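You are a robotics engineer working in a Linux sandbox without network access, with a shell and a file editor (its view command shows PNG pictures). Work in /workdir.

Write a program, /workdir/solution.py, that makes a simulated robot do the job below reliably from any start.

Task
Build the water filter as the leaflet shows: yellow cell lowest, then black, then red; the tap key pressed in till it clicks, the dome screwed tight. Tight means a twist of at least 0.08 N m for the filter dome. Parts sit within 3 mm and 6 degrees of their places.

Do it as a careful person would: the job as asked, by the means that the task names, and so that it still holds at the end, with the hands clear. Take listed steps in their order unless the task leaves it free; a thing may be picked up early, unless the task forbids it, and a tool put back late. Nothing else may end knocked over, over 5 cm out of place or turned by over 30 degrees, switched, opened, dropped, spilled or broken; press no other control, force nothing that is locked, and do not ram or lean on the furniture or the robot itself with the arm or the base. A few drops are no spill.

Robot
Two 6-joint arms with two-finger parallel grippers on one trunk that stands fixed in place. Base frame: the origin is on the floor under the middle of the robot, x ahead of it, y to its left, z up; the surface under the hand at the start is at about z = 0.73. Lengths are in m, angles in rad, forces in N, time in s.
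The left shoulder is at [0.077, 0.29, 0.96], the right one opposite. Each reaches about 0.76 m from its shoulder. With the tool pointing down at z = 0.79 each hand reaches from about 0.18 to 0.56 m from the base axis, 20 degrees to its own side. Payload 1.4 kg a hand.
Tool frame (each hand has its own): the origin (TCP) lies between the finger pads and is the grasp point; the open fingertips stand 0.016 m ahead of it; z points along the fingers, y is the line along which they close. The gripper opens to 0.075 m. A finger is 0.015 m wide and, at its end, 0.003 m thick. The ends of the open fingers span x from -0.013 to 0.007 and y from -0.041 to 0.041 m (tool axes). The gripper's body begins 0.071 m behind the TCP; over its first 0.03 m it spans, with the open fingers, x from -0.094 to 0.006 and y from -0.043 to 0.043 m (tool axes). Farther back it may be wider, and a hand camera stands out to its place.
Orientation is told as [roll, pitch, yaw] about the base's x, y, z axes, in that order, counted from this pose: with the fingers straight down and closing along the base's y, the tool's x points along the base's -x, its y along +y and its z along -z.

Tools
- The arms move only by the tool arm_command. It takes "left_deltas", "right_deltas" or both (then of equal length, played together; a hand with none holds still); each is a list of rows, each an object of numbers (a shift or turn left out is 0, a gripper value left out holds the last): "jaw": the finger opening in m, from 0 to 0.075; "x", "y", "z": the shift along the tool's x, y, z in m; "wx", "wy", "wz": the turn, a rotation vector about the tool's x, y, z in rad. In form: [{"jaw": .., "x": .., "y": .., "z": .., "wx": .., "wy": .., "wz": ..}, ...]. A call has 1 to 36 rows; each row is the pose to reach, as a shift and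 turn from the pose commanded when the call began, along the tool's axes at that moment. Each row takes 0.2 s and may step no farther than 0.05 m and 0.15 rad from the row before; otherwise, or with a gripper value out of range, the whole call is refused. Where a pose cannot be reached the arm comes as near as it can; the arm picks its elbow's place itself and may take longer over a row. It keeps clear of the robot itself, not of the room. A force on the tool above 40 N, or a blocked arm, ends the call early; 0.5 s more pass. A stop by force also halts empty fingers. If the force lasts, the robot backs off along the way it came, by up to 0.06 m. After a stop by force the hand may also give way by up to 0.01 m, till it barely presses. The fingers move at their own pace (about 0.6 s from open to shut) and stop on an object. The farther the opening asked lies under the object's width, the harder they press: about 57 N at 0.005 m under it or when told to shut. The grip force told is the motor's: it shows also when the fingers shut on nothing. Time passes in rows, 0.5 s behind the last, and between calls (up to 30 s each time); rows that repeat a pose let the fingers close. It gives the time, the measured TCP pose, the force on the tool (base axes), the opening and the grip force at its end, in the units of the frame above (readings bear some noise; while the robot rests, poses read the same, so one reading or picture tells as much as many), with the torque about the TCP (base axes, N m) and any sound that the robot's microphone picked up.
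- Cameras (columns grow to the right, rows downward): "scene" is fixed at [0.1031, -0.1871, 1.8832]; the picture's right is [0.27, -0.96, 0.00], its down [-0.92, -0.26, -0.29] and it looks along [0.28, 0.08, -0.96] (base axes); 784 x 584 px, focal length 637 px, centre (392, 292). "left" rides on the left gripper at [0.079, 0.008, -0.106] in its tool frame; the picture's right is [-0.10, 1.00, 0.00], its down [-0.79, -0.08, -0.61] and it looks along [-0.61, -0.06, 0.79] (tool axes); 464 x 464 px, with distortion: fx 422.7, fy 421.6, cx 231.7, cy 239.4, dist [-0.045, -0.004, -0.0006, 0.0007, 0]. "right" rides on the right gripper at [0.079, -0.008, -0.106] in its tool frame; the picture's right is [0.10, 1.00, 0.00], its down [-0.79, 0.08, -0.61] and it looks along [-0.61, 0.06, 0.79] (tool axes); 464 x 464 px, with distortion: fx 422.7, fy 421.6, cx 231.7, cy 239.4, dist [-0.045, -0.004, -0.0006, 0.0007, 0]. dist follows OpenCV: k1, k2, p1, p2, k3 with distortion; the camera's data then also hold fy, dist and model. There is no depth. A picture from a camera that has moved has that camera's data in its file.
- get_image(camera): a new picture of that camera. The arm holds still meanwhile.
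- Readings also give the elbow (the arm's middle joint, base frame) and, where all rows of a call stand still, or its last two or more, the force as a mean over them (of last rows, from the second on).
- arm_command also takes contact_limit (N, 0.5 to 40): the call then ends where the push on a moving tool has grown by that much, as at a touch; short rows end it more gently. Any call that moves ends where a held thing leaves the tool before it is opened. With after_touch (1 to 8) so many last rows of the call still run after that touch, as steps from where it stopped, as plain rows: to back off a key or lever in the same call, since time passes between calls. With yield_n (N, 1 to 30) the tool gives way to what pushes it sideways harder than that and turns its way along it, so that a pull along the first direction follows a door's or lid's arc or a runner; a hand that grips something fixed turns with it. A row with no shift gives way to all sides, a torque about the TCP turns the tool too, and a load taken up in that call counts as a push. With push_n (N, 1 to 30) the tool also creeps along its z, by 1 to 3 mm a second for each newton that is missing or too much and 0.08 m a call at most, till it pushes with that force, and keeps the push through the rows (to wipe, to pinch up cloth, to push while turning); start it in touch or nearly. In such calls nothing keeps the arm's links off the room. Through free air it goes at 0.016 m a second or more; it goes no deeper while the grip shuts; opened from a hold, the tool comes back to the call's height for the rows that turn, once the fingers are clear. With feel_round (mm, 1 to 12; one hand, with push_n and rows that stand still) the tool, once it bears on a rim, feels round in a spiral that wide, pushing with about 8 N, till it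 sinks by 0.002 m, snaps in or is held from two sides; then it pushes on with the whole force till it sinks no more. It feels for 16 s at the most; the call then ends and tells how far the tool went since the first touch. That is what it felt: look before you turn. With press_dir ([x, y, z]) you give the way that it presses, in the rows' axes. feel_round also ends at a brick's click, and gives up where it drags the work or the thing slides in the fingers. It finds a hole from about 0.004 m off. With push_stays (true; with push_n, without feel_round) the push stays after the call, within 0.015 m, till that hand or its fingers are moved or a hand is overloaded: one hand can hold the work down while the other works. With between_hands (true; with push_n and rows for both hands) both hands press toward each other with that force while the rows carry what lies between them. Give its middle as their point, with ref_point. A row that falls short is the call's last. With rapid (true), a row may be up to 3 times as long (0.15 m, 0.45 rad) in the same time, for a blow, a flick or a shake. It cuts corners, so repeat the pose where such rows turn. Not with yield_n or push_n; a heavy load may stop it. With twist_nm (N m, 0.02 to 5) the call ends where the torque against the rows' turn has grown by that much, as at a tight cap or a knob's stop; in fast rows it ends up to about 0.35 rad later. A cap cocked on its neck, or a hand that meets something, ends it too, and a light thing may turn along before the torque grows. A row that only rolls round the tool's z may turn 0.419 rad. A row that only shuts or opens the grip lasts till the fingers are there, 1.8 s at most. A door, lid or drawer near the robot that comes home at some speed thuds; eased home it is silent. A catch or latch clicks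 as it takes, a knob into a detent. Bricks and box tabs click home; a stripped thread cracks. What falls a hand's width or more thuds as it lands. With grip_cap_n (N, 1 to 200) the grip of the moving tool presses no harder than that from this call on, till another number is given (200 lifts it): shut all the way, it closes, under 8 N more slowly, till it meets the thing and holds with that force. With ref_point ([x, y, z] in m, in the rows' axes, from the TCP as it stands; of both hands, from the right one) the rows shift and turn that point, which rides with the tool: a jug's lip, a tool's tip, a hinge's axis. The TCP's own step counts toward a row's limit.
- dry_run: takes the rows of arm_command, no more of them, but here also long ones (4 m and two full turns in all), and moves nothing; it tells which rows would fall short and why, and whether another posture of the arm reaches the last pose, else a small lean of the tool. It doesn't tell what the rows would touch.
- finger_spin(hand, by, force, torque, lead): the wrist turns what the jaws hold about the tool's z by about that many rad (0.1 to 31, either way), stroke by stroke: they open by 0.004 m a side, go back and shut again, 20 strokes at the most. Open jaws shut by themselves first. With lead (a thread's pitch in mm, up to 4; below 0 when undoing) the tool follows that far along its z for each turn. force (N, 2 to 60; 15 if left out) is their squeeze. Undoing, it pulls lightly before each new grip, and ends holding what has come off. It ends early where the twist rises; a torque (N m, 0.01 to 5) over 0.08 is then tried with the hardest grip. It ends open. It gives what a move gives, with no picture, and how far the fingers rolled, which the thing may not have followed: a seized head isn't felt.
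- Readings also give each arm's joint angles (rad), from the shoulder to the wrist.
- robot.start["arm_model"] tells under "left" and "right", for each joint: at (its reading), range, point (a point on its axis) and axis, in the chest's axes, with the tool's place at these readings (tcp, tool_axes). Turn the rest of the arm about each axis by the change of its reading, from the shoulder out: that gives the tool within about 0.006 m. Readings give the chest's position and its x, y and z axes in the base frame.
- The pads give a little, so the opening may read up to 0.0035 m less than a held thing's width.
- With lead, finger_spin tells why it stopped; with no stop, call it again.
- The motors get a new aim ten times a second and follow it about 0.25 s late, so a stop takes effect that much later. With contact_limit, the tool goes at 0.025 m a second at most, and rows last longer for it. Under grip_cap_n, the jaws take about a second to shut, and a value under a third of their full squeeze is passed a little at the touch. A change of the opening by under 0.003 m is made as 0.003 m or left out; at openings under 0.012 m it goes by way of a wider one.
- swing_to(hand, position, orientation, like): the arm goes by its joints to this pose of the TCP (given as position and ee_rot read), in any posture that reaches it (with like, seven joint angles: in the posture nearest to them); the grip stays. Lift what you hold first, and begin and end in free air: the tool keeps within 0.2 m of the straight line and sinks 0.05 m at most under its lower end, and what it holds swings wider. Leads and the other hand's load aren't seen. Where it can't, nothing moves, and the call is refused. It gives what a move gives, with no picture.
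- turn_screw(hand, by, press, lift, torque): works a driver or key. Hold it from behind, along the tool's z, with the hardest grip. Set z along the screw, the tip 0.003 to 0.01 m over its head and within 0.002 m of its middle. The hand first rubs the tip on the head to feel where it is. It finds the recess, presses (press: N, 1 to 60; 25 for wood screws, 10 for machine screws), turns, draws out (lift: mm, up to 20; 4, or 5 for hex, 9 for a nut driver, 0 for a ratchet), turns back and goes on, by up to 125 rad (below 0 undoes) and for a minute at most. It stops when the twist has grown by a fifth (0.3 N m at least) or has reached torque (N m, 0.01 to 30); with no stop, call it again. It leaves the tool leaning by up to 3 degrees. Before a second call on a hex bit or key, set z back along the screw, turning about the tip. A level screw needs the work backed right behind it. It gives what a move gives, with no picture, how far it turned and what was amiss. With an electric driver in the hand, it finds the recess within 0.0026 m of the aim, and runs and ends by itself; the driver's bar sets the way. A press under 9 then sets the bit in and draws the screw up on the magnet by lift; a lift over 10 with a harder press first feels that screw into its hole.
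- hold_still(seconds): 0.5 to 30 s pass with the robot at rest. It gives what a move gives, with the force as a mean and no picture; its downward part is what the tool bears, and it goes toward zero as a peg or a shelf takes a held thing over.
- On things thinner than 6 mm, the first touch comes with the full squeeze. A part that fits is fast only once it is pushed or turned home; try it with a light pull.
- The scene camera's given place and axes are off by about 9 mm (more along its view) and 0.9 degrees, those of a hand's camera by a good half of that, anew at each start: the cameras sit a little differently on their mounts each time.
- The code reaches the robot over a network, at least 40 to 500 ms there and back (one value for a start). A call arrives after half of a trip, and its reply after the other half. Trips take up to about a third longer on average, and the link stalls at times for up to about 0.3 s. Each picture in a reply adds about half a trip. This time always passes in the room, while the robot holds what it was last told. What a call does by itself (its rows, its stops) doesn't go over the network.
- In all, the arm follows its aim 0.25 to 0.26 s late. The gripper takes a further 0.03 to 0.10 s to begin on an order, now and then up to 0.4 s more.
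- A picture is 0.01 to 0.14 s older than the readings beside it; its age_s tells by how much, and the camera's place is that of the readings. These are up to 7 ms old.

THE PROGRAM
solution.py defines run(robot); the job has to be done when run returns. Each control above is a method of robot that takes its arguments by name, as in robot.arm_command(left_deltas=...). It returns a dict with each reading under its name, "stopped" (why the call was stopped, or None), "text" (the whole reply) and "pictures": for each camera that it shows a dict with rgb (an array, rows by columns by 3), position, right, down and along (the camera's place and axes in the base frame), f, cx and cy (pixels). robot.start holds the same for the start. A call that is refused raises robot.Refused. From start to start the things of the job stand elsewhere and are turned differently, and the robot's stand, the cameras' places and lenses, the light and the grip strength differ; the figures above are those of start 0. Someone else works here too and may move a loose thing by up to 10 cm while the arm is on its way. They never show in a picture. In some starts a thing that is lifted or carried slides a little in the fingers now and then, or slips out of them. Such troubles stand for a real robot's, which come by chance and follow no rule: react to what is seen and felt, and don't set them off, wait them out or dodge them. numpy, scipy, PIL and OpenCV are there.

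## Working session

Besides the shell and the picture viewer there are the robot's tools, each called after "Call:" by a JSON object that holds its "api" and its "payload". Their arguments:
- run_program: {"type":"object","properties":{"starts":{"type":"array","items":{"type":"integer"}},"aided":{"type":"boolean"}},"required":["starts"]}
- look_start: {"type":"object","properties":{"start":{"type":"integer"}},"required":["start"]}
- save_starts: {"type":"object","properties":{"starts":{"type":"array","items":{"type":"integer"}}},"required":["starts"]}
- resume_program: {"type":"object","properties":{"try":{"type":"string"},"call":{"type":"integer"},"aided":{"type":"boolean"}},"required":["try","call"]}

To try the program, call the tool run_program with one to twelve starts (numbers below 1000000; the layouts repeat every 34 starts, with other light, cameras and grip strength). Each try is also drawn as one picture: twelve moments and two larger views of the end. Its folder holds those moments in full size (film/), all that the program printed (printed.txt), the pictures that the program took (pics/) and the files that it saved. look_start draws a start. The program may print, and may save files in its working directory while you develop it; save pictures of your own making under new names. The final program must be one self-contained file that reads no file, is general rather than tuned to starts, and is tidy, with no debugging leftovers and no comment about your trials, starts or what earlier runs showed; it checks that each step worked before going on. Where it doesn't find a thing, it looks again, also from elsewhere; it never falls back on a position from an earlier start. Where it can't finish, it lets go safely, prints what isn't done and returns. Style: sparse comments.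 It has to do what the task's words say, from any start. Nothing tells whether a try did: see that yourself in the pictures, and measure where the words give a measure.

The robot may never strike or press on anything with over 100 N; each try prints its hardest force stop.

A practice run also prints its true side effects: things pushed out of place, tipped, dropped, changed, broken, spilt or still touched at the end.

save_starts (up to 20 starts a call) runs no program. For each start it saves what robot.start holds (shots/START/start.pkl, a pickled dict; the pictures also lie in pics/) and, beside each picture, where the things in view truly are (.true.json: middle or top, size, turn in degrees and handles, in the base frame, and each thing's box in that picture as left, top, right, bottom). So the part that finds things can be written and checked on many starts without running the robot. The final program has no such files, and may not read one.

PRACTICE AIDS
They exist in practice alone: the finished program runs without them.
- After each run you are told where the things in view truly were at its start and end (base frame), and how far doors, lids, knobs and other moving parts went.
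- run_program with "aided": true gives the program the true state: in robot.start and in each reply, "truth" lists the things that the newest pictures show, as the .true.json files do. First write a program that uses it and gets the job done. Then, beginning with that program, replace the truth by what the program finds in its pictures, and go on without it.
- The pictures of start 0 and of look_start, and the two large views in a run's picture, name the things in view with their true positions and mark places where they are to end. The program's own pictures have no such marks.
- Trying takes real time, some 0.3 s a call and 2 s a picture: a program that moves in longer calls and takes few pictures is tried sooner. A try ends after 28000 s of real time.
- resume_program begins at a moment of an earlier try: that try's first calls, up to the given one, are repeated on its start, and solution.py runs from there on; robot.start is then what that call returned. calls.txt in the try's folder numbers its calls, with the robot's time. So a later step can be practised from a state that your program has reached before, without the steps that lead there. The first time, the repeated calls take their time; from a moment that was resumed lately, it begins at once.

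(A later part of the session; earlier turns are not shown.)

View /workdir/tmp/lay.png

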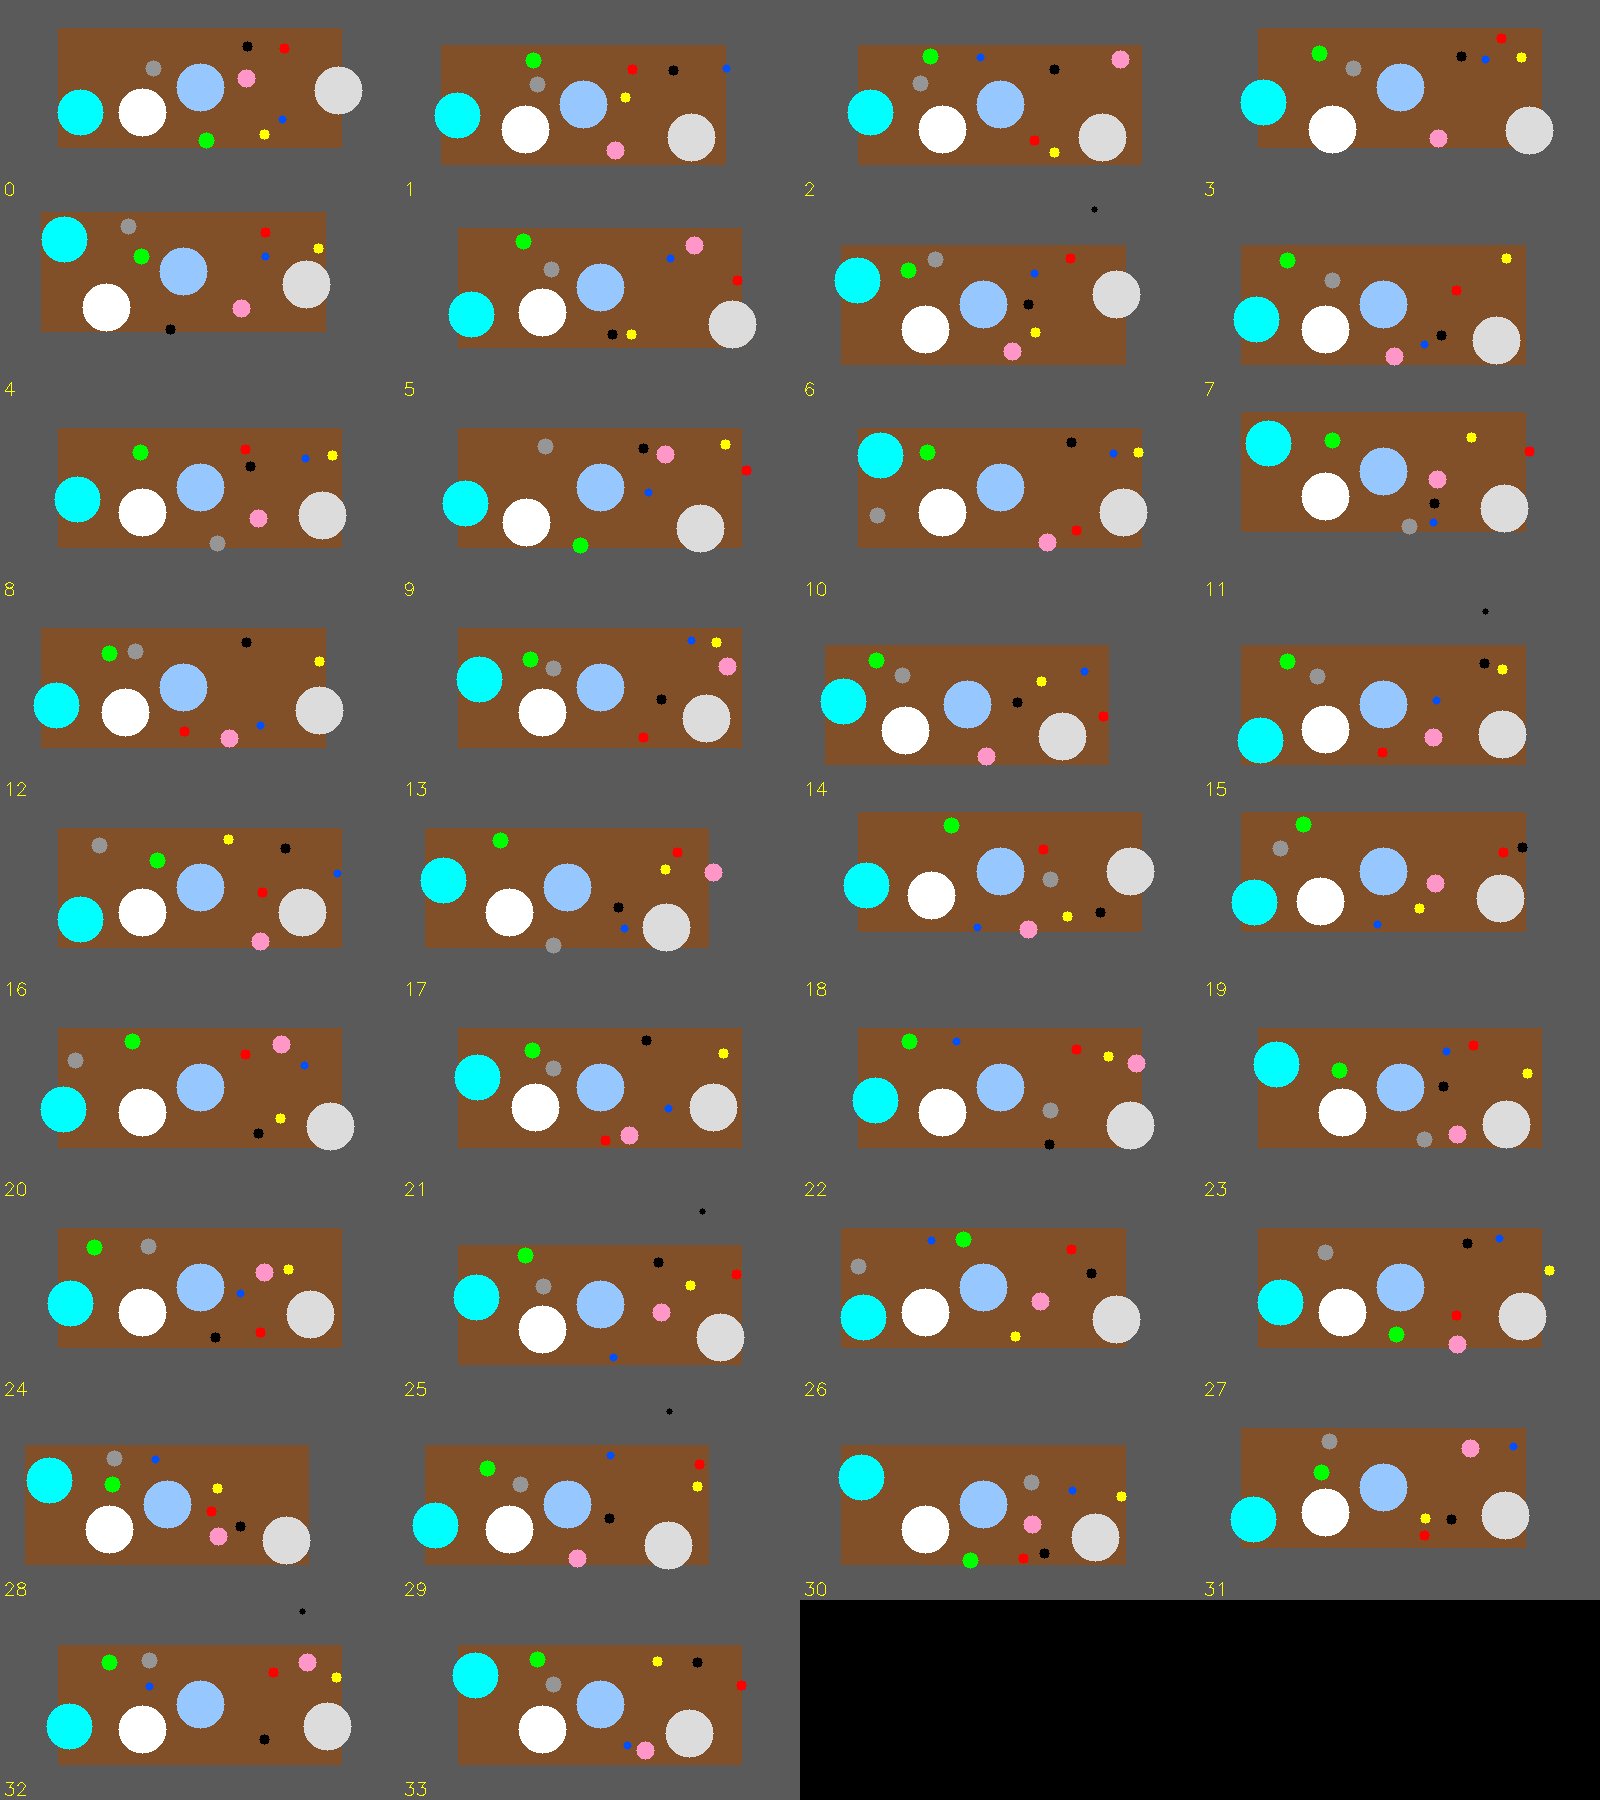

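```bash
mkdir -p /workdir/dev; cd /workdir; cat > dev/base0.py <<'E'
import math, time, pickle, os
import numpy as np, cv2
from scipy.spatial.transform import Rotation as Rot
R0=np.diag([-1.,1.,-1.])
def rv(v): return Rot.from_rotvec(v).as_matrix()
def vr(R): return Rot.from_matrix(R).as_rotvec()
def ori(yaw,pitch=0.,roll=0.):
    return rv([0,0,yaw])@rv([0,-pitch,0])@rv([roll,0,0])@R0
def from_rpy(e): return Rot.from_euler('xyz',e).as_matrix()@R0
def to_rpy(R): return Rot.from_matrix(R@R0).as_euler('xyz')
class Kin:
    def __init__(s,start,h):
        m=start['arm_model'][h]; idx=[0,1,3,4,5,6]
        C=np.array(start['chest axes']).T; c=np.array(start['chest position'])
        s.q0=np.array(m['at'])[idx]; s.lim=np.array(m['range'])[idx]
        s.pt=np.array(m['point'])[idx]@C.T+c; a=np.array(m['axis'])[idx]@C.T
        s.ax=a/np.linalg.norm(a,axis=1)[:,None]
        s.p0=C@np.array(m['tcp'])+c; U,_,V=np.linalg.svd(C@np.array(m['tool_axes']).T); s.R0=U@V
    def fk(s,q,full=False):
        R=np.eye(3); t=np.zeros(3); P=[];A=[]
        for i in range(6):
            P.append(R@s.pt[i]+t); A.append(R@s.ax[i])
            r=cv2.Rodrigues(s.ax[i]*(q[i]-s.q0[i]))[0]
            t=t+R@(s.pt[i]-r@s.pt[i]); R=R@r
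        p=R@s.p0+t
        return (p,R@s.R0,np.array(P),np.array(A)) if full else (p,R@s.R0)
    def ik(s,p,R,q=None,it=60):
        q=s.q0.copy() if q is None else np.array(q,float)
        for _ in range(it):
            pp,RR,P,A=s.fk(q,True)
            e=np.r_[p-pp,.2*cv2.Rodrigues(R@RR.T)[0].ravel()]
            if np.linalg.norm(e)<2e-5: break
            J=np.vstack([np.cross(A,pp-P).T,.2*A.T])
            d=np.linalg.solve(J.T@J+1e-4*np.eye(6),J.T@e)
            q=np.clip(q+d*min(1,.4/np.abs(d).max()),s.lim[:,0],s.lim[:,1])
        return q,np.linalg.norm(e)
class Bot:
    def __init__(s,robot):
        s.r=robot; s.last=dict(robot.start); s.log=[]
        s.cmd={h:s.pose(h) for h in ('left','right')}
        s.kin={h:Kin(robot.start,h) for h in ('left','right')} if 'arm_model' in robot.start else None
    def pose(s,h): return np.array(s.last[h+'_position']),from_rpy(s.last[h+'_ee_rot'])
    def q(s,h): return np.array(s.last[h+'_joint angles'])[[0,1,3,4,5,6]]
    def call(s,name,tag='',**k):
        o=getattr(s.r,name)(**k); s.last.update(o); s.log.append(dict(o,call=name,tag=tag,cmd=dict(s.cmd))); return o
    def path(s,h,poses,jaw=None,step=.03,rstep=.1,hold=0,**k):
        p0,Ra=s.cmd[h]; pts=[]; pc,Rc=p0,Ra
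        for p,R in poses:
            p=np.array(p,float); w=vr(Rc.T@R); n=max(1,math.ceil(max(np.linalg.norm(p-pc)/step,np.linalg.norm(w)/rstep)))
            pts+=[(pc+(p-pc)*i/n,Rc@rv(w*i/n)) for i in range(1,n+1)]; pc,Rc=p,R
        pts+=[pts[-1]]*hold
        while pts:
            part,pts=pts[:36],pts[36:]; p0,Ra=s.cmd[h]; rows=[]
            for p,R in part:
                d=Ra.T@(p-p0); w=vr(Ra.T@R)
                rows.append(dict(zip(('x','y','z','wx','wy','wz'),map(float,np.r_[d,w]))))
                if jaw is not None: rows[-1]['jaw']=jaw
            s.cmd[h]=part[-1]
            o=s.call('arm_command',**{h+'_deltas':rows},**k)
            if o['stopped']: print('STOP',o['stopped']); break
        return o
    def go(s,h,p,R,**k): return s.path(h,[(p,R)],**k)
    def shot(s,c,tag=''): return s.call('get_image',tag=tag,camera=c)
    def save(s): pickle.dump((s.r.start,s.log),open('log.pkl','wb'))
E
cat > dev/e1.py <<'E'
def run(robot):
    b=Bot(robot); print(os.getcwd(),os.listdir('.'),[x for x in dir(robot) if x[0]!='_'])
    t=time.time()
    o=b.go('left',[.28,.25,.98],ori(-.3)); print(time.time()-t,o['text'],list(o),list(o['pictures']))
    o=b.shot('left');print(time.time()-t,o['text'],list(o),list(o['pictures']))
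    o=b.go('right',[.40,-.30,.90],ori(0,.3)); 
    o=b.shot('right')
    o=b.go('right',[.55,-.30,.92],ori(0,.7)); 
    o=b.shot('right')
    o=b.go('right',[.40,-.30,.90],ori(0,.3)); 
    o=b.go('right',[.35,-.25,.80],ori(0,0)); 
    o=b.shot('right')
    o=b.go('right',[.33,-.25,.90],ori(0,0)); 
    o=b.go('right',[.35,-.05,.86],ori(.7,0)); 
    o=b.shot('right')
    o=b.shot('scene')
    for l in b.log: print(l['call'],l.get('t'),l.get('right_position'),l['cmd']['right'][0],l.get('right_ee_rot'),to_rpy(l['cmd']['right'][1]).round(3),l.get('right_wrist_force'))
    print(robot.dry_run(right_deltas=[dict(x=-.3)]))
    print(time.time()-t)
    b.save()
E
cat dev/base0.py dev/e1.py > solution.py
```

```text
(no output)
```

Call:
{"api": "run_program", "payload": {"starts": [0], "aided": true}}

```text
start 0: the program ran to its end; ended at 13 s after 14 calls; force stops 0; side effects: none; picture: runs/003_start0/film.png
truly, at the start (base frame, m): mineral stone case middle [0.52, 0.14, 0.765], turned -90.0 degrees; filter deck middle [0.385, 0.175, 0.755], turned -90.0 degrees; cartridge sleeve middle [0.303, -0.02, 0.774], turned 49.0 degrees; sand cell middle [0.319, -0.194, 0.752], turned -147.0 degrees; charcoal cell middle [0.585, -0.145, 0.752], turned 146.0 degrees; resin cell middle [0.581, -0.255, 0.752], turned -18.0 degrees; tank ring middle [0.385, 0.363, 0.784], turned -84.0 degrees; tank lid middle [0.452, -0.419, 0.761], turned -134.0 degrees; tap key middle [0.365, -0.25, 0.752], turned -9.0 degrees; filter dome middle [0.489, -0.141, 0.771], turned 179.0 degrees; filter tank middle [0.461, 0.0, 0.804], turned -90.0 degrees; teak board middle [0.46, 0.0, 0.742], turned -90.0 degrees; red checked towel middle [0.424, -0.737, 0.751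], its own corners [[0.417, -0.645, 0.731], [0.355, -0.778, 0.731], [0.43, -0.826, 0.741], [0.454, -0.665, 0.731]], 25% lying open; wooden tray middle [-0.02, -0.615, 0.741], turned 0.0 degrees
truly, at the end (base frame, m): mineral stone case middle [0.52, 0.14, 0.765], turned -90.0 degrees; filter deck middle [0.385, 0.175, 0.755], turned -90.0 degrees; cartridge sleeve middle [0.303, -0.02, 0.774], turned 49.0 degrees; charcoal cell middle [0.585, -0.145, 0.752], turned 146.0 degrees; resin cell middle [0.581, -0.255, 0.752], turned -18.0 degrees; tank ring middle [0.385, 0.363, 0.784], turned -84.0 degrees; tank lid middle [0.452, -0.419, 0.761], turned -134.0 degrees; tap key middle [0.365, -0.25, 0.752], turned -9.0 degrees; filter dome middle [0.489, -0.141, 0.771], turned 179.0 degrees; filter tank middle [0.461, 0.0, 0.804], turned -90.0 degrees; teak board middle [0.46, 0.0, 0.742], turned -90.0 degrees
 -0.2506, 0.8033] [ 0.35 -0.25  0.8 ] [-0.002, -0.01, 0.005] [0. 0. 0.] [-0.6, -0.7, 1.7]
get_image None None [ 0.35 -0.25  0.8 ] None [0. 0. 0.] None
arm_command 10.5 [0.3269, -0.25, 0.8958] [ 0.33 -0.25  0.9 ] [-0.005, 0.012, 0.007] [ 0.  0. -0.] [0.7, -0.9, -1.4]
arm_command 12.4 [0.3489, -0.0496, 0.8625] [ 0.35 -0.05  0.86] [-0.002, -0.01, 0.689] [0.  0.  0.7] [-2.4, -1.9, -0.3]
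get_image None None [ 0.35 -0.05  0.86] None [0.  0.  0.7] None
get_image None None [ 0.35 -0.05  0.86] None [0.  0.  0.7] None
{'stopped': None, 'text': 'right hand would fall short: row 1 (row 1: joint 4 at its end (1 is at the shoulder); short by 0.211 m and 0.0 rad; no clear posture reaches the last pose from here)', 'right hand would fall short': 'row 1 (row 1: joint 4 at its end (1 is at the shoulder); short by 0.211 m and 0.0 rad; no clear posture reaches the last pose from here)', 'truth': [{'name': 'mineral stone case', 'centre': [0.52, 0.14, 0.765], 'size': [0.054, 0.054, 0.047], 'yaw': -90.0, 'tilt': 0, 'foot_top_z': [0.742, 0.789]}, {'name': 'filter deck', 'centre': [0.385, 0.175, 0.755], 'size': [0.15, 0.15, 0.027], 'yaw': -90.0, 'tilt': 0, 'foot_top_z': [0.742, 0.769]}, {'name': 'cartridge sleeve', 'centre': [0.303, -0.02, 0.774], 'size': [0.049, 0.049, 0.065], 'yaw': 49.0, 'tilt': 0, 'foot_top_z': [0.742, 0.807]}, {'name': 'charcoal cell', 'centre': [0.585, -0.145, 0.752], 'size': [0.033, 0.033, 0.02], 'yaw': 146.0, 'tilt': 0, 'foot_top_z': [0.742, 0.762]}, {'name': 'resin cell', 'centre': [0.581, -0.255, 0.752], 'size': [0.033, 0.033, 0.02], 'yaw': -18.0, 'tilt': 0, 'foot_top_z': [0.742, 0.762]}, {'name': 'tank ring', 'centre': [0.385, 0.363, 0.784], 'size': [0.14, 0.14, 0.085], 'yaw': -84.0, 'tilt': 0, 'foot_top_z': [0.742, 0.827]}, {'name': 'tank lid', 'centre': [0.452, -0.419, 0.761], 'size': [0.146, 0.146, 0.039], 'yaw': -134.0, 'tilt': 0, 'foot_top_z': [0.742, 0.781]}, {'name': 'tap key', 'centre': [0.365, -0.25, 0.752], 'size': [0.03, 0.021, 0.04], 'yaw': -9.0, 'tilt': 108, 'foot_top_z': [0.736, 0.768]}, {'name': 'filter dome', 'centre': [0.489, -0.141, 0.771], 'size': [0.058, 0.058, 0.059], 'yaw': 179.0, 'tilt': 0, 'foot_top_z': [0.742, 0.801]}, {'name':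 'filter tank', 'centre': [0.461, 0.0, 0.804], 'size': [0.148, 0.186, 0.125], 'yaw': -90.0, 'tilt': 0, 'foot_top_z': [0.742, 0.867]}, {'name': 'teak board', 'centre': [0.46, 0.0, 0.742], 'size': [0.86, 0.36, 0.024], 'yaw': -90.0, 'tilt': 0, 'foot_top_z': [0.73, 0.754]}], 'pictures': {}}
14.570346117019653
```

```bash
cd /workdir; ls -R runs/003_start0 | head -60; cut -c1-900 runs/003_start0/printed.txt | head -70; cut -c1-200 runs/003_start0/calls.txt
```

```text
runs/003_start0:
calls.txt
film
film.png
log.pkl
pics
printed.txt
solution.py

runs/003_start0/film:
00_0s.png
01_0s.png
02_6s.png
03_6s.png
04_6s.png
05_12s.png
06_12s.png
07_13s.png
08_13s.png
09_13s.png
10_13s.png
11_13s.png

runs/003_start0/pics:
000_left.json
000_left.png
000_right.json
000_right.png
000_scene.json
000_scene.png
002_left.json
002_left.png
004_right.json
004_right.png
007_right.json
007_right.png
010_right.json
010_right.png
014_right.json
014_right.png
015_scene.json
015_scene.png
/workdir/runs/003_start0 ['.link', 'solution.py', 'printed.txt', 'pics'] ['Refused', 'start']
1.0917432308197021 t: 1.6
left_position: [0.2807, 0.251, 0.9806]
left_ee_rot: [0.002, 0.002, -0.299]
left_wrist_force: [1.2, -0.5, 1.3]
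left_ft_torque: [0.0, -0.01, 0.02]
left_grip_width: 0.0749
left_grasp_force: 0.0
left_joint angles: [0.234, -0.005, 0.0, 1.829, 1.319, 1.573, -0.066]
left_elbow: [0.0781, 0.2961, 1.2242]
right_position: [0.2688, -0.4552, 0.9794]
right_ee_rot: [-0.002, 0.0, -0.002]
right_wrist_force: [-0.4, -0.1, -0.6]
right_ft_torque: [-0.01, 0.0, -0.03]
right_grip_width: 0.0749
right_grasp_force: 0.0
right_joint angles: [-0.55, 0.093, 0.0, 1.731, 1.318, 1.573, -0.548]
right_elbow: [0.0979, -0.3231, 1.223]
left joints allow a turn about the tool's z of: [2.094, -2.269]
chest position: [0.0001, 0.0001, 0.9599]
chest axes: [[1.0, 0.0, 0.0], [0.0, 1.0, 0.0], [0.0, 0.0, 1.0]] ['stopped', 'text', 't', 'left_position', 'left_ee_rot', 'left_wrist_force', 'left_ft_torque', 'left_grip_width', 'left_grasp_force', 'left_joint angles', 'left_elbow', 'right_position', 'right_ee_rot', 'right_wrist_force', 'right_ft_torque', 'right_grip_width', 'right_grasp_force', 'right_joint angles', 'right_elbow', "left joints allow a turn about the tool's z of", 'chest position', 'chest axes', 'truth', 'pictures'] []
2.010582447052002 taken ['stopped', 'text', 'taken', 'truth', 'pictures'] ['left']
arm_command 1.6 [0.2688, -0.4552, 0.9794] [ 0.2687 -0.4553  0.9794] [-0.002, 0.0, -0.002] [-0.002  0.    -0.002] [-0.4, -0.1, -0.6]
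get_image None None [ 0.2687 -0.4553  0.9794] None [-0.002  0.    -0.002] None
arm_command 3.8 [0.4012, -0.3012, 0.9046] [ 0.4 -0.3  0.9] [0.005, -0.311, 0.003] [-0.  -0.3  0. ] [-0.4, -0.8, 0.5]
get_image None None [ 0.4 -0.3  0.9] None [-0.  -0.3  0. ] None
arm_command 5.7 [0.5463, -0.3018, 0.9213] [ 0.55 -0.3   0.92] [0.002, -0.698, 0.002] [-0.  -0.7 -0. ] [-1.2, -1.4, 1.4]
get_image None None [ 0.55 -0.3   0.92] None [-0.  -0.7 -0. ] None
arm_command 7.5 [0.4024, -0.3009, 0.8988] [ 0.4 -0.3  0.9] [0.0, -0.299, 0.004] [ 0.  -0.3  0. ] [2.1, -0.9, 0.4]
arm_command 9.1 [0.3526, -0.2506, 0.8033] [ 0.35 -0.25  0.8 ] [-0.002, -0.01, 0.005] [0. 0. 0.] [-0.6, -0.7, 1.7]
get_image None None [ 0.35 -0.25  0.8 ] None [0. 0. 0.] None
arm_command 10.5 [0.3269, -0.25, 0.8958] [ 0.33 -0.25  0.9 ] [-0.005, 0.012, 0.007] [ 0.  0. -0.] [0.7, -0.9, -1.4]
arm_command 12.4 [0.3489, -0.0496, 0.8625] [ 0.35 -0.05  0.86] [-0.002, -0.01, 0.689] [0.  0.  0.7] [-2.4, -1.9, -0.3]
get_image None None [ 0.35 -0.05  0.86] None [0.  0.  0.7] None
get_image None None [ 0.35 -0.05  0.86] None [0.  0.  0.7] None
{'stopped': None, 'text': 'right hand would fall short: row 1 (row 1: joint 4 at its end (1 is at the shoulder); short by 0.211 m and 0.0 rad; no clear posture reaches the last pose from here)', 'right hand would fall short': 'row 1 (row 1: joint 4 at its end (1 is at the shoulder); short by 0.211 m and 0.0 rad; no clear posture reaches the last pose from here)', 'truth': [{'name': 'mineral stone case', 'centre': [0.52, 0.14, 0.765], 'size': [0.054, 0.054, 0.047], 'yaw': -90.0, 'tilt': 0, 'foot_top_z': [0.742, 0.789]}, {'name': 'filter deck', 'centre': [0.385, 0.175, 0.755], 'size': [0.15, 0.15, 0.027], 'yaw': -90.0, 'tilt': 0, 'foot_top_z': [0.742, 0.769]}, {'name': 'cartridge sleeve', 'centre':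 [0.303, -0.02, 0.774], 'size': [0.049, 0.049, 0.065], 'yaw': 49.0, 'tilt': 0, 'foot_top_z': [0.742, 0.807]}, {'name': 'charcoal cell', 'centre': [0.585, -0.145, 0.752], 'size': [0.033, 0.033, 0.
14.570346117019653
1 1.6 s arm_command
2 1.6 s get_image
3 3.8 s arm_command
4 3.9 s get_image
5 5.7 s arm_command
6 5.7 s get_image
7 7.5 s arm_command
8 9.1 s arm_command
9 9.1 s get_image
10 10.5 s arm_command
11 12.4 s arm_command
12 12.5 s get_image
13 12.6 s get_image
14 12.7 s dry_run
```

```bash
cd /workdir; cat > dev/sheet.py <<'E'
import sys,cv2,numpy as np
def sheet(ims,cols=3,out='/workdir/tmp/s.png',scale=1.0,labels=None,gain=True):
    L=[]
    for i,im in enumerate(ims):
        lab=labels[i] if labels else ''
        if isinstance(im,str): lab=lab or im.split('/')[-1][:-4]; im=cv2.imread(im)
        if gain: im=np.clip(im*min(2.0,235/np.percentile(im,99.5)),0,255).astype(np.uint8)
        im=cv2.resize(im,None,fx=scale,fy=scale,interpolation=cv2.INTER_CUBIC if scale>1 else cv2.INTER_AREA)
        cv2.putText(im,str(lab),(4,16),0,.5,(0,255,255),1); L.append(im)
    h=max(i.shape[0] for i in L); w=max(i.shape[1] for i in L)
    L=[np.pad(i,((0,h-i.shape[0]),(0,w-i.shape[1]),(0,0))) for i in L]
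    cols=min(cols,len(L))
    while len(L)%cols: L.append(L[0]*0)
    cv2.imwrite(out,np.vstack([np.hstack(L[k:k+cols]) for k in range(0,len(L),cols)]))
if __name__=='__main__':
    sheet(sys.argv[3:],int(sys.argv[1]),scale=float(sys.argv[2]))
E
cd runs/003_start0/pics; python3 /workdir/dev/sheet.py 3 1 002_left.png 004_right.png 007_right.png 010_right.png 014_right.png 000_right.png
```

```text
(no output)
```

View /workdir/tmp/s.png

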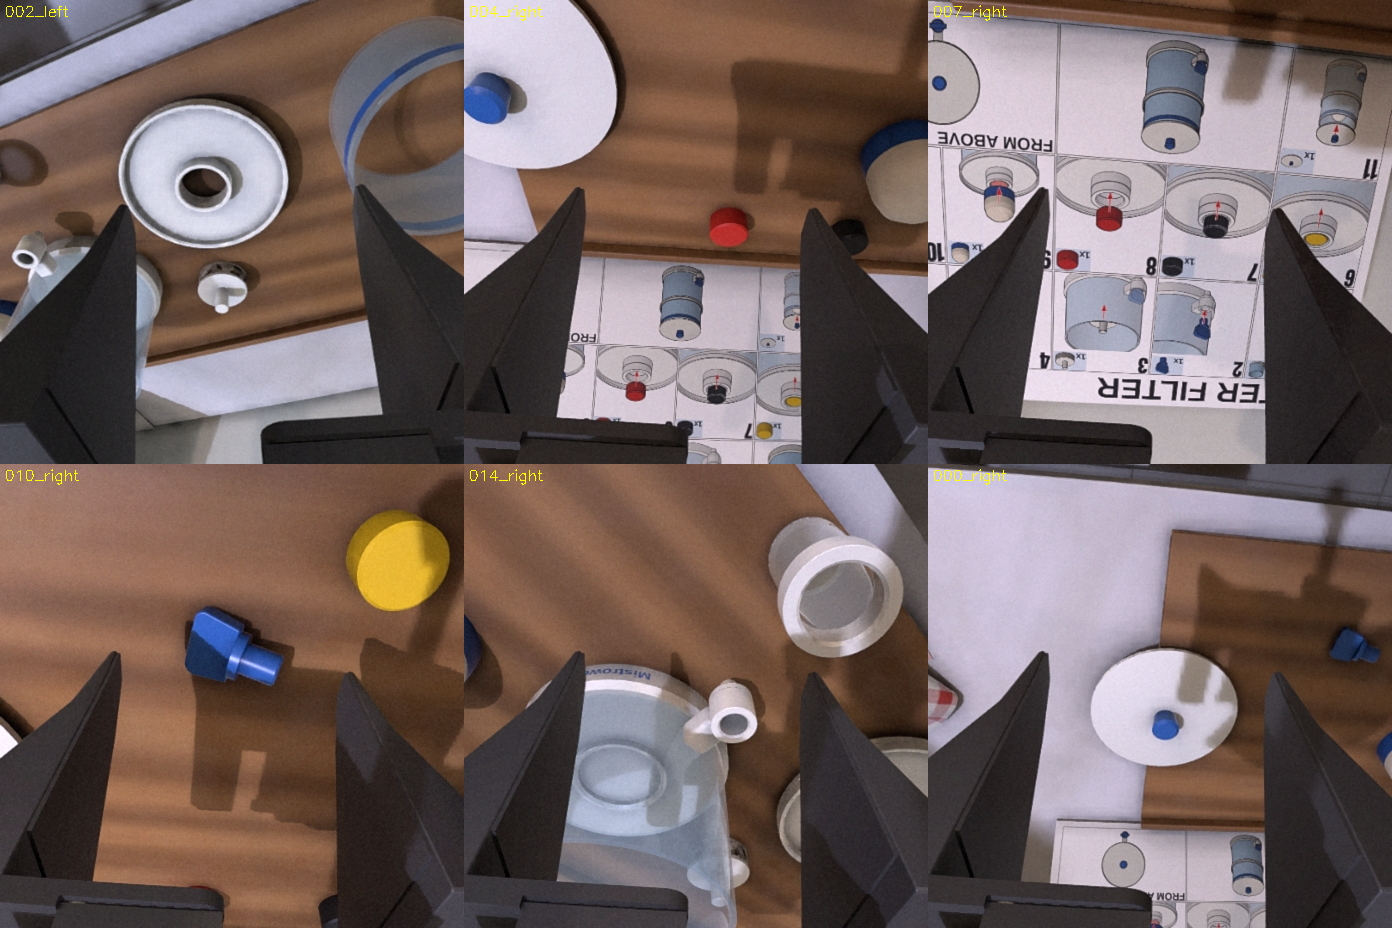

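```bash
cd /workdir; cat > tmp/reach.py <<'E'
import sys; sys.path.insert(0,'dev')
from base0 import *
s=pickle.load(open('shots/0/start.pkl','rb'))
K={h:Kin(s,h) for h in ('left','right')}
np.set_printoptions(precision=4,suppress=True,linewidth=150)
for h in K:
    p,R,P,A=K[h].fk(np.array([0,0,np.pi/2,np.pi/2,np.pi/2,0]),True); print(p,R,P,A,sep='\n')
for h,sy in (('left',.3),('right',-.3)):
  for c in [(.43,0),(.43,.1),(.48,0),(.48,.1),(.53,0),(.53,.05)]:
    az=math.atan2(c[1]-sy,c[0]-.06)
    out=[]
    for z in (.80,.89,.93,1.0):
        for pit in range(0,70,5):
            q,e=K[h].ik(np.r_[c,z],ori(az,np.radians(pit)))
            if e<1e-4 and q[2]>.25: break
        out.append(pit)
    rng=[]
    for pit in (20,30,40,50):
        ok=[]
        for dy in range(0,130,10):
            q,e=K[h].ik(np.r_[c,.93],ori(az+np.radians(dy),np.radians(pit)))
            if e<1e-4 and q[2]>.2: ok.append(dy)
        rng.append((min(ok),max(ok)) if ok else None)
    print(h,c,round(math.hypot(c[0]-.06,c[1]-sy),3),out,rng)
E
python3 tmp/reach.py
```

```text
[0.2812 0.3    1.0437]
[[-1.      0.0002 -0.    ]
 [ 0.0002  1.      0.    ]
 [ 0.      0.     -1.    ]]
[[0.0602 0.3001 0.919 ]
 [0.0802 0.3001 0.9599]
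 [0.0802 0.3001 1.2239]
 [0.3252 0.3    1.2839]
 [0.3646 0.3001 1.2099]
 [0.3252 0.3    1.1746]]
[[ 0.      0.     -1.    ]
 [ 0.0002  1.      0.    ]
 [ 0.0002  1.      0.    ]
 [ 0.0002  1.      0.    ]
 [ 1.     -0.0002  0.    ]
 [ 0.     -0.0001  1.    ]]
[ 0.2811 -0.3     1.0436]
[[-1.      0.0001 -0.    ]
 [ 0.0001  1.     -0.    ]
 [ 0.     -0.     -1.    ]]
[[ 0.06   -0.2999  0.919 ]
 [ 0.0801 -0.2998  0.9599]
 [ 0.0801 -0.2999  1.2239]
 [ 0.3251 -0.2999  1.2839]
 [ 0.3645 -0.3     1.2099]
 [ 0.325  -0.3     1.1746]]
[[ 0.      0.      1.    ]
 [ 0.0002  1.      0.    ]
 [ 0.0002  1.      0.    ]
 [ 0.0002  1.      0.    ]
 [-1.      0.0002  0.    ]
 [-0.     -0.     -1.    ]]
left (0.43, 0) 0.476 [0, 5, 10, 20] [(0, 80), (0, 80), (0, 80), (0, 80)]
left (0.43, 0.1) 0.421 [0, 0, 0, 10] [(0, 110), (0, 100), (0, 90), (0, 80)]
left (0.48, 0) 0.516 [10, 15, 20, 25] [(0, 50), (0, 60), (0, 70), (0, 70)]
left (0.48, 0.1) 0.465 [0, 5, 10, 15] [(0, 90), (0, 80), (0, 80), (0, 80)]
left (0.53, 0) 0.558 [20, 25, 30, 35] [None, (0, 30), (0, 50), (0, 60)]
left (0.53, 0.05) 0.532 [15, 20, 25, 30] [None, (0, 50), (0, 60), (0, 70)]
right (0.43, 0) 0.476 [0, 5, 10, 20] [(0, 80), (0, 80), (0, 80), (0, 80)]
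right (0.43, 0.1) 0.545 [15, 20, 25, 35] [None, (0, 50), (0, 60), (0, 60)]
right (0.48, 0) 0.516 [10, 15, 20, 25] [(0, 50), (0, 60), (0, 70), (0, 70)]
right (0.48, 0.1) 0.58 [25, 30, 35, 40] [None, None, (0, 40), (0, 50)]
right (0.53, 0) 0.558 [20, 25, 30, 35] [None, (0, 30), (0, 50), (0, 60)]
right (0.53, 0.05) 0.586 [25, 30, 35, 40] [None, None, (0, 40), (0, 50)]
```

```bash
cd /workdir; python3 -c "
import cv2,sys,numpy as np
sys.path.insert(0,'dev'); from sheet import sheet
im=cv2.imread('runs/003_start0/pics/007_right.png')[::-1,::-1]
sheet([im[60:450].copy()],1,scale=3)
"
```

```text
(no output)
```

View /workdir/tmp/s.png

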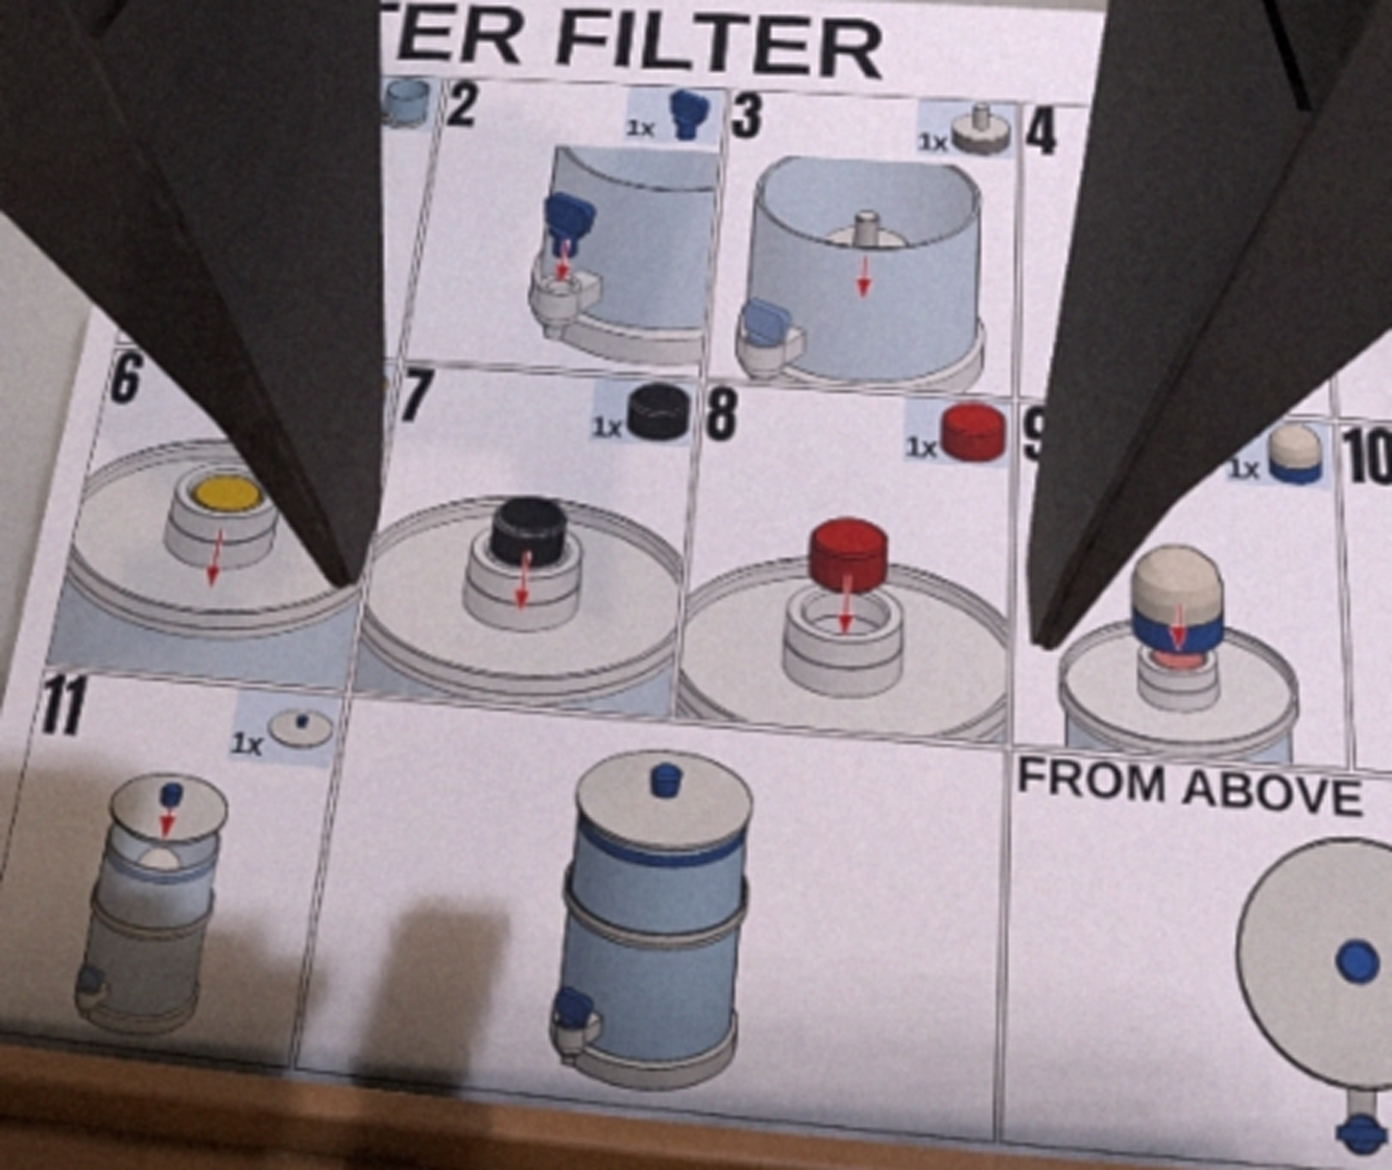

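```bash
cd /workdir; python3 dev/sheet.py 2 1 shots/25/pics/000_scene.png shots/33/pics/000_scene.png shots/13/pics/000_scene.png shots/10/pics/000_scene.png
```

```text
(no output)
```

View /workdir/tmp/s.png

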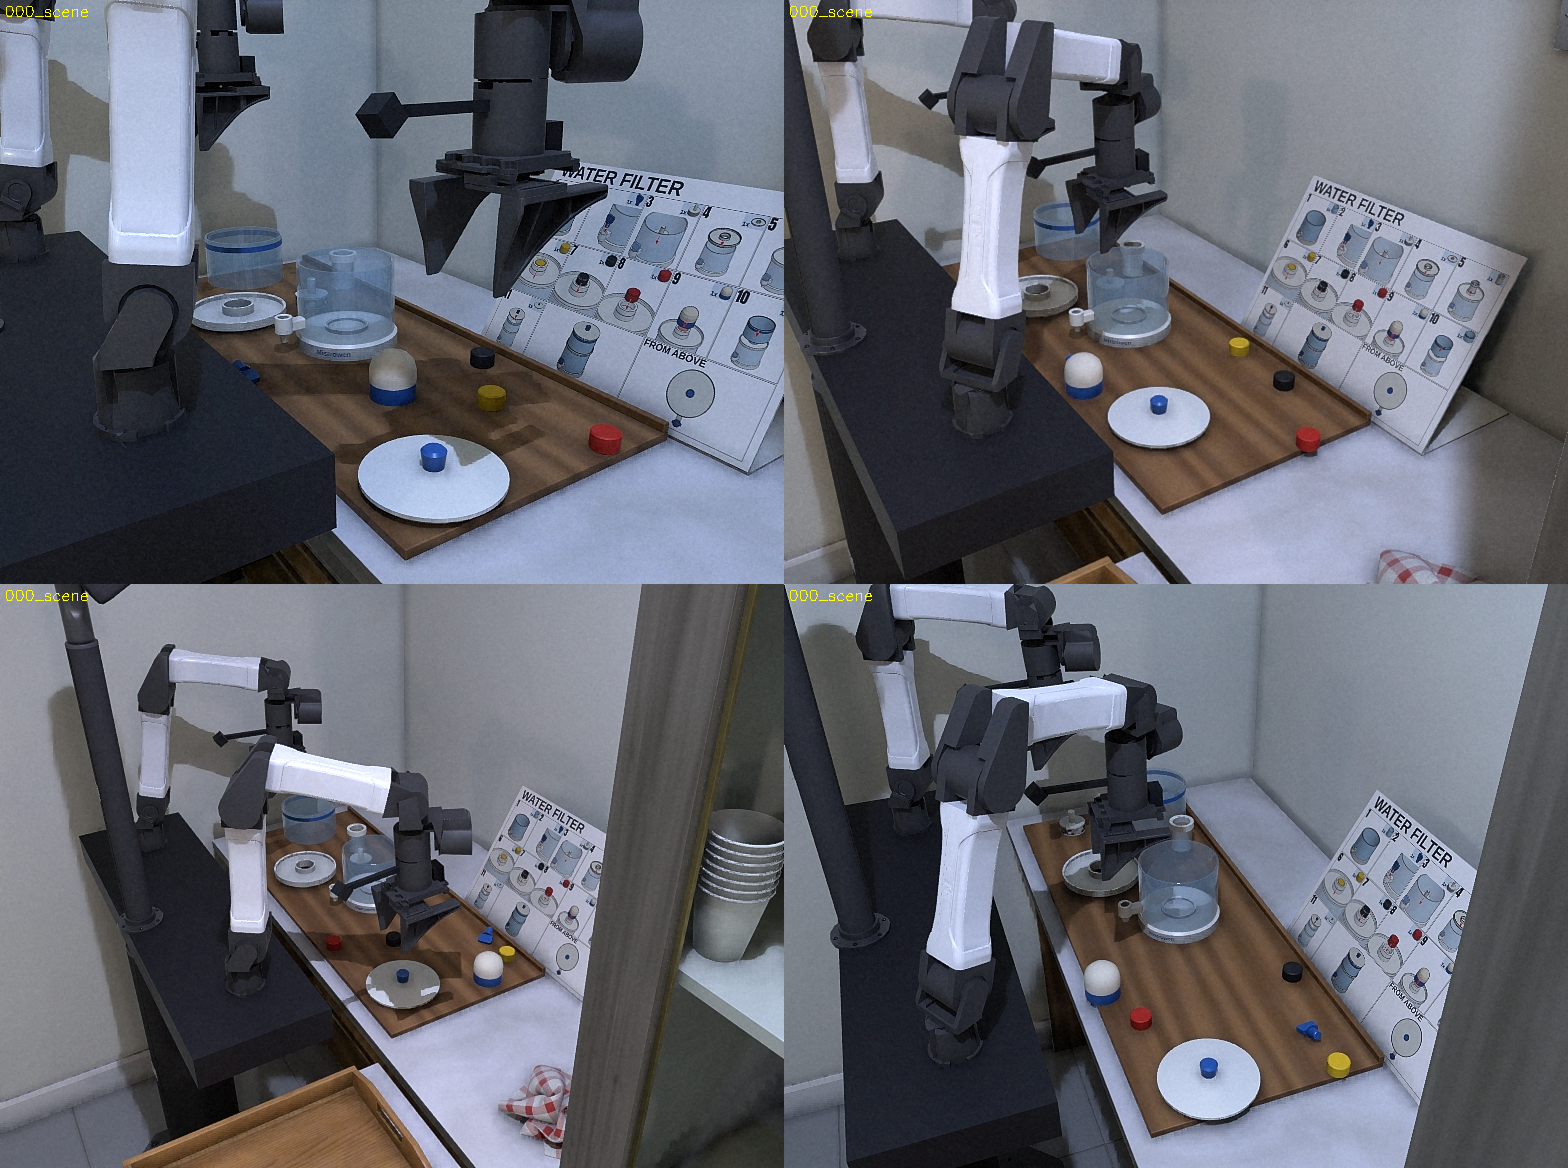

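```bash
cd /workdir; cat >> dev/base0.py <<'E'

def aik(h,p,R):
    sy=.3 if h=='left' else -.3; sg=-1 if h=='left' else 1
    W=np.asarray(p)-.1662*R[:,2]-.044*R[:,0]
    az=math.atan2(W[1]-sy,W[0]-.06); u=np.array([math.cos(az),math.sin(az),0]); n=np.array([-u[1],u[0],0]); up=np.array([0,0,1.])
    z=R[:,2]; zu,zz,zn=z@u,z[2],z@n
    ph=math.atan2(zu,-zz)
    r=math.hypot(W[0]-.06,W[1]-sy)-.02-.074*math.sin(ph); hh=W[2]-.96+.074*math.cos(ph)
    a,bb=.264,math.hypot(.245,.06); d=math.hypot(r,hh)
    c=(d*d-a*a-bb*bb)/(2*a*bb)
    if abs(c)>=1: return None
    el=math.acos(c); q2=math.atan2(r,hh)-math.atan2(bb*math.sin(el),a+bb*math.cos(el))
    q3=el+math.atan2(.06,.245); q4=math.pi-ph-q2-q3+math.pi/2
    q4-=math.pi/2
    q5=math.pi/2+(-sg)*math.asin(zn)
    a5=u*math.cos(ph)+up*math.sin(ph)
    q6=math.atan2(np.cross(-a5,R[:,0])@z,-a5@R[:,0])*sg
    return np.array([sg*az,q2,q3,q4+0,q5,q6])
LIM=np.array([[-2.58,3.0],[-1.53,2.05],[.33,3.05],[-1.53,1.53],[.04,3.1],[-2.05,2.05]])
def reach(h,p,R,m=.05):
    q=aik(h,p,R); return q is not None and (q>LIM[:,0]+m).all() and (q<LIM[:,1]-m).all()
E
cat > tmp/t.py <<'E'
import sys; sys.path.insert(0,'dev')
from base0 import *
s=pickle.load(open('shots/0/start.pkl','rb'))
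np.set_printoptions(precision=3,suppress=True,linewidth=150)
for h in ('left','right'):
    K=Kin(s,h)
    for q in ([.3,.4,1.2,.9,1.2,.5],[-.3,.9,.6,1.2,2,-1.5]):
        print(q,aik(h,*K.fk(q)))
E
python3 tmp/t.py
```

```text
[0.3, 0.4, 1.2, 0.9, 1.2, 0.5] [0.3   0.401 1.2   0.9   1.2   0.5  ]
[-0.3, 0.9, 0.6, 1.2, 2, -1.5] [-0.3    0.902  0.598  1.201  2.    -1.5  ]
[0.3, 0.4, 1.2, 0.9, 1.2, 0.5] [0.3   0.401 1.2   0.9   1.2   0.5  ]
[-0.3, 0.9, 0.6, 1.2, 2, -1.5] [-0.3    0.9    0.602  1.199  2.    -1.5  ]
```

```bash
cd /workdir; cat >> dev/base0.py <<'E'

def hand_points(w=.075):
    P=[]
    for s in (-1,1):
        for t in np.linspace(0,1,6):
            z=.016-.087*t
            for x in (.004,-.008-.086*t**1.5,-.002-.043*t**1.5):
                P.append([x,s*(w/2+.002+.004*t),z])
            P.append([-.004-.03*t,s*(w/2+.003+.025*t),z])
    for x in (-.094,-.044,.006):
        for y in (-.045,0,.045):
            for z in (-.071,-.1): P.append([x,y,z])
    for z in (-.13,-.17,-.21,-.25):
        for a in range(8): P.append([-.044+.04*math.cos(a*.785),.04*math.sin(a*.785),z])
    for d in np.vstack([np.eye(3),-np.eye(3)]): P.append(np.array([.085,0,-.113])+.025*d)
    P+=[[.02,0,-.13],[.05,0,-.12]]
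    return np.array(P)
HP=hand_points()
def clearance(p,R,things,P=HP):
    X=P@R.T+p; d=(X[:,2]-.742).min()
    for t in things:
        if t['name'] in ('teak board','wooden tray','filter leaflet') or 'size' not in t: continue
        c=np.array(t['centre']); r=max(t['size'][:2])/2
        a=np.hypot(X[:,0]-c[0],X[:,1]-c[1])-r; b=X[:,2]-t['foot_top_z'][1]
        d=min(d,np.where((a>0)&(b>0),np.hypot(a,b),np.maximum(a,b)).min())
    bx=[t for t in things if t['name']=='teak board'][0]['centre'][0]
    d=min(d,(((bx+.18)+(X[:,2]-.73)*.5-X[:,0])*.85).min())
    d=min(d,np.maximum(X[:,0]-.19,X[:,2]-.90).min())
    return d
CAMP={'left':np.array([.079,.008,-.106]),'right':np.array([.079,-.008,-.106])}
CAMA={'left':np.array([-.61,-.06,.79]),'right':np.array([-.61,.06,.79])}
CAMD={'left':np.array([-.79,-.08,-.61]),'right':np.array([-.79,.08,-.61])}
def safe_path(b,h,p,R,things,m=.015):
    p0,Ra=b.cmd[h]
    def ok(poses):
        pc,Rc=p0,Ra
        for pp,RR in poses:
            w=vr(Rc.T@RR)
            for t in np.linspace(0,1,15)[1:]:
                x=pc+(pp-pc)*t; r=Rc@rv(w*t)
                if clearance(x,r,things)<m or not reach(h,x,r,.01): return False
            pc,Rc=pp,RR
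        return True
    if ok([(p,R)]): return [(p,R)]
    for z in (.86,.9,.93,.96,1.0):
        for back in (0,.15,.3):
            sh=np.array([.06,.3 if h=='left' else -.3,0])
            a=p0+(sh-p0)*back; a[2]=max(p0[2],z); c=p+(sh-p)*back; c[2]=max(p[2],z)
            P=[(a,Ra),(c,R),(p,R)]
            if ok(P): return P
E
cat > dev/e2.py <<'E'
def run(robot):
    b=Bot(robot); T={t['name']:t for t in robot.start['truth']}; rng=np.random.default_rng(1)
    b.go('left',[.25,.45,1.0],ori(.5)); b.go('right',[.25,-.45,1.0],ori(-.5))
    for c in ('scene','left','right'): T.update({t['name']:t for t in b.shot(c)['truth']})
    things=list(T.values()); tk=np.array(T['filter tank']['centre'])
    tg={n:np.array(t['centre']) for n,t in T.items()}; tg['tap']=np.array([tk[0]-.082,tk[1],.78]); tg['filter tank']=tk+[.019,0,.02]
    plan={'left':[('filter deck',8,.2,.36),('tank ring',6,.22,.36),('mineral stone case',4,.16,.22),('cartridge sleeve',4,.16,.22),('filter tank',10,.22,.38),('tap',4,.17,.24)],
          'right':[('tank lid',8,.2,.36),('tap key',6,.15,.2),('resin cell',3,.15,.2),('filter dome',5,.17,.24),('filter tank',10,.22,.38),('tap',3,.17,.24)]}
    for h in plan:
        sy=.3 if h=='left' else -.3; home=b.cmd[h]
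        for n,cnt,d0,d1 in plan[h]:
            k=0
            for _ in range(1500):
                az=math.atan2(tg[n][1]-sy,tg[n][0]-.06)
                R=ori(az+rng.uniform(-1.3,1.3),rng.uniform(-.5,.85),rng.uniform(-.25,.25))
                v=CAMA[h]-.22*CAMD[h]; v/=np.linalg.norm(v)
                p=tg[n]-R@(CAMP[h]+v*rng.uniform(d0,d1))
                if not reach(h,p,R,.1) or clearance(p,R,things)<.022: continue
                P=safe_path(b,h,p,R,things)
                if P is None: continue
                b.path(h,P,step=.045,rstep=.14,hold=2); b.shot(h,n); k+=1
                if k==cnt: break
            print(h,n,k)
        b.path(h,safe_path(b,h,*home,things)); b.shot('scene')
    b.save()
E
cat dev/base0.py dev/e2.py > solution.py
```

```text
(no output)
```

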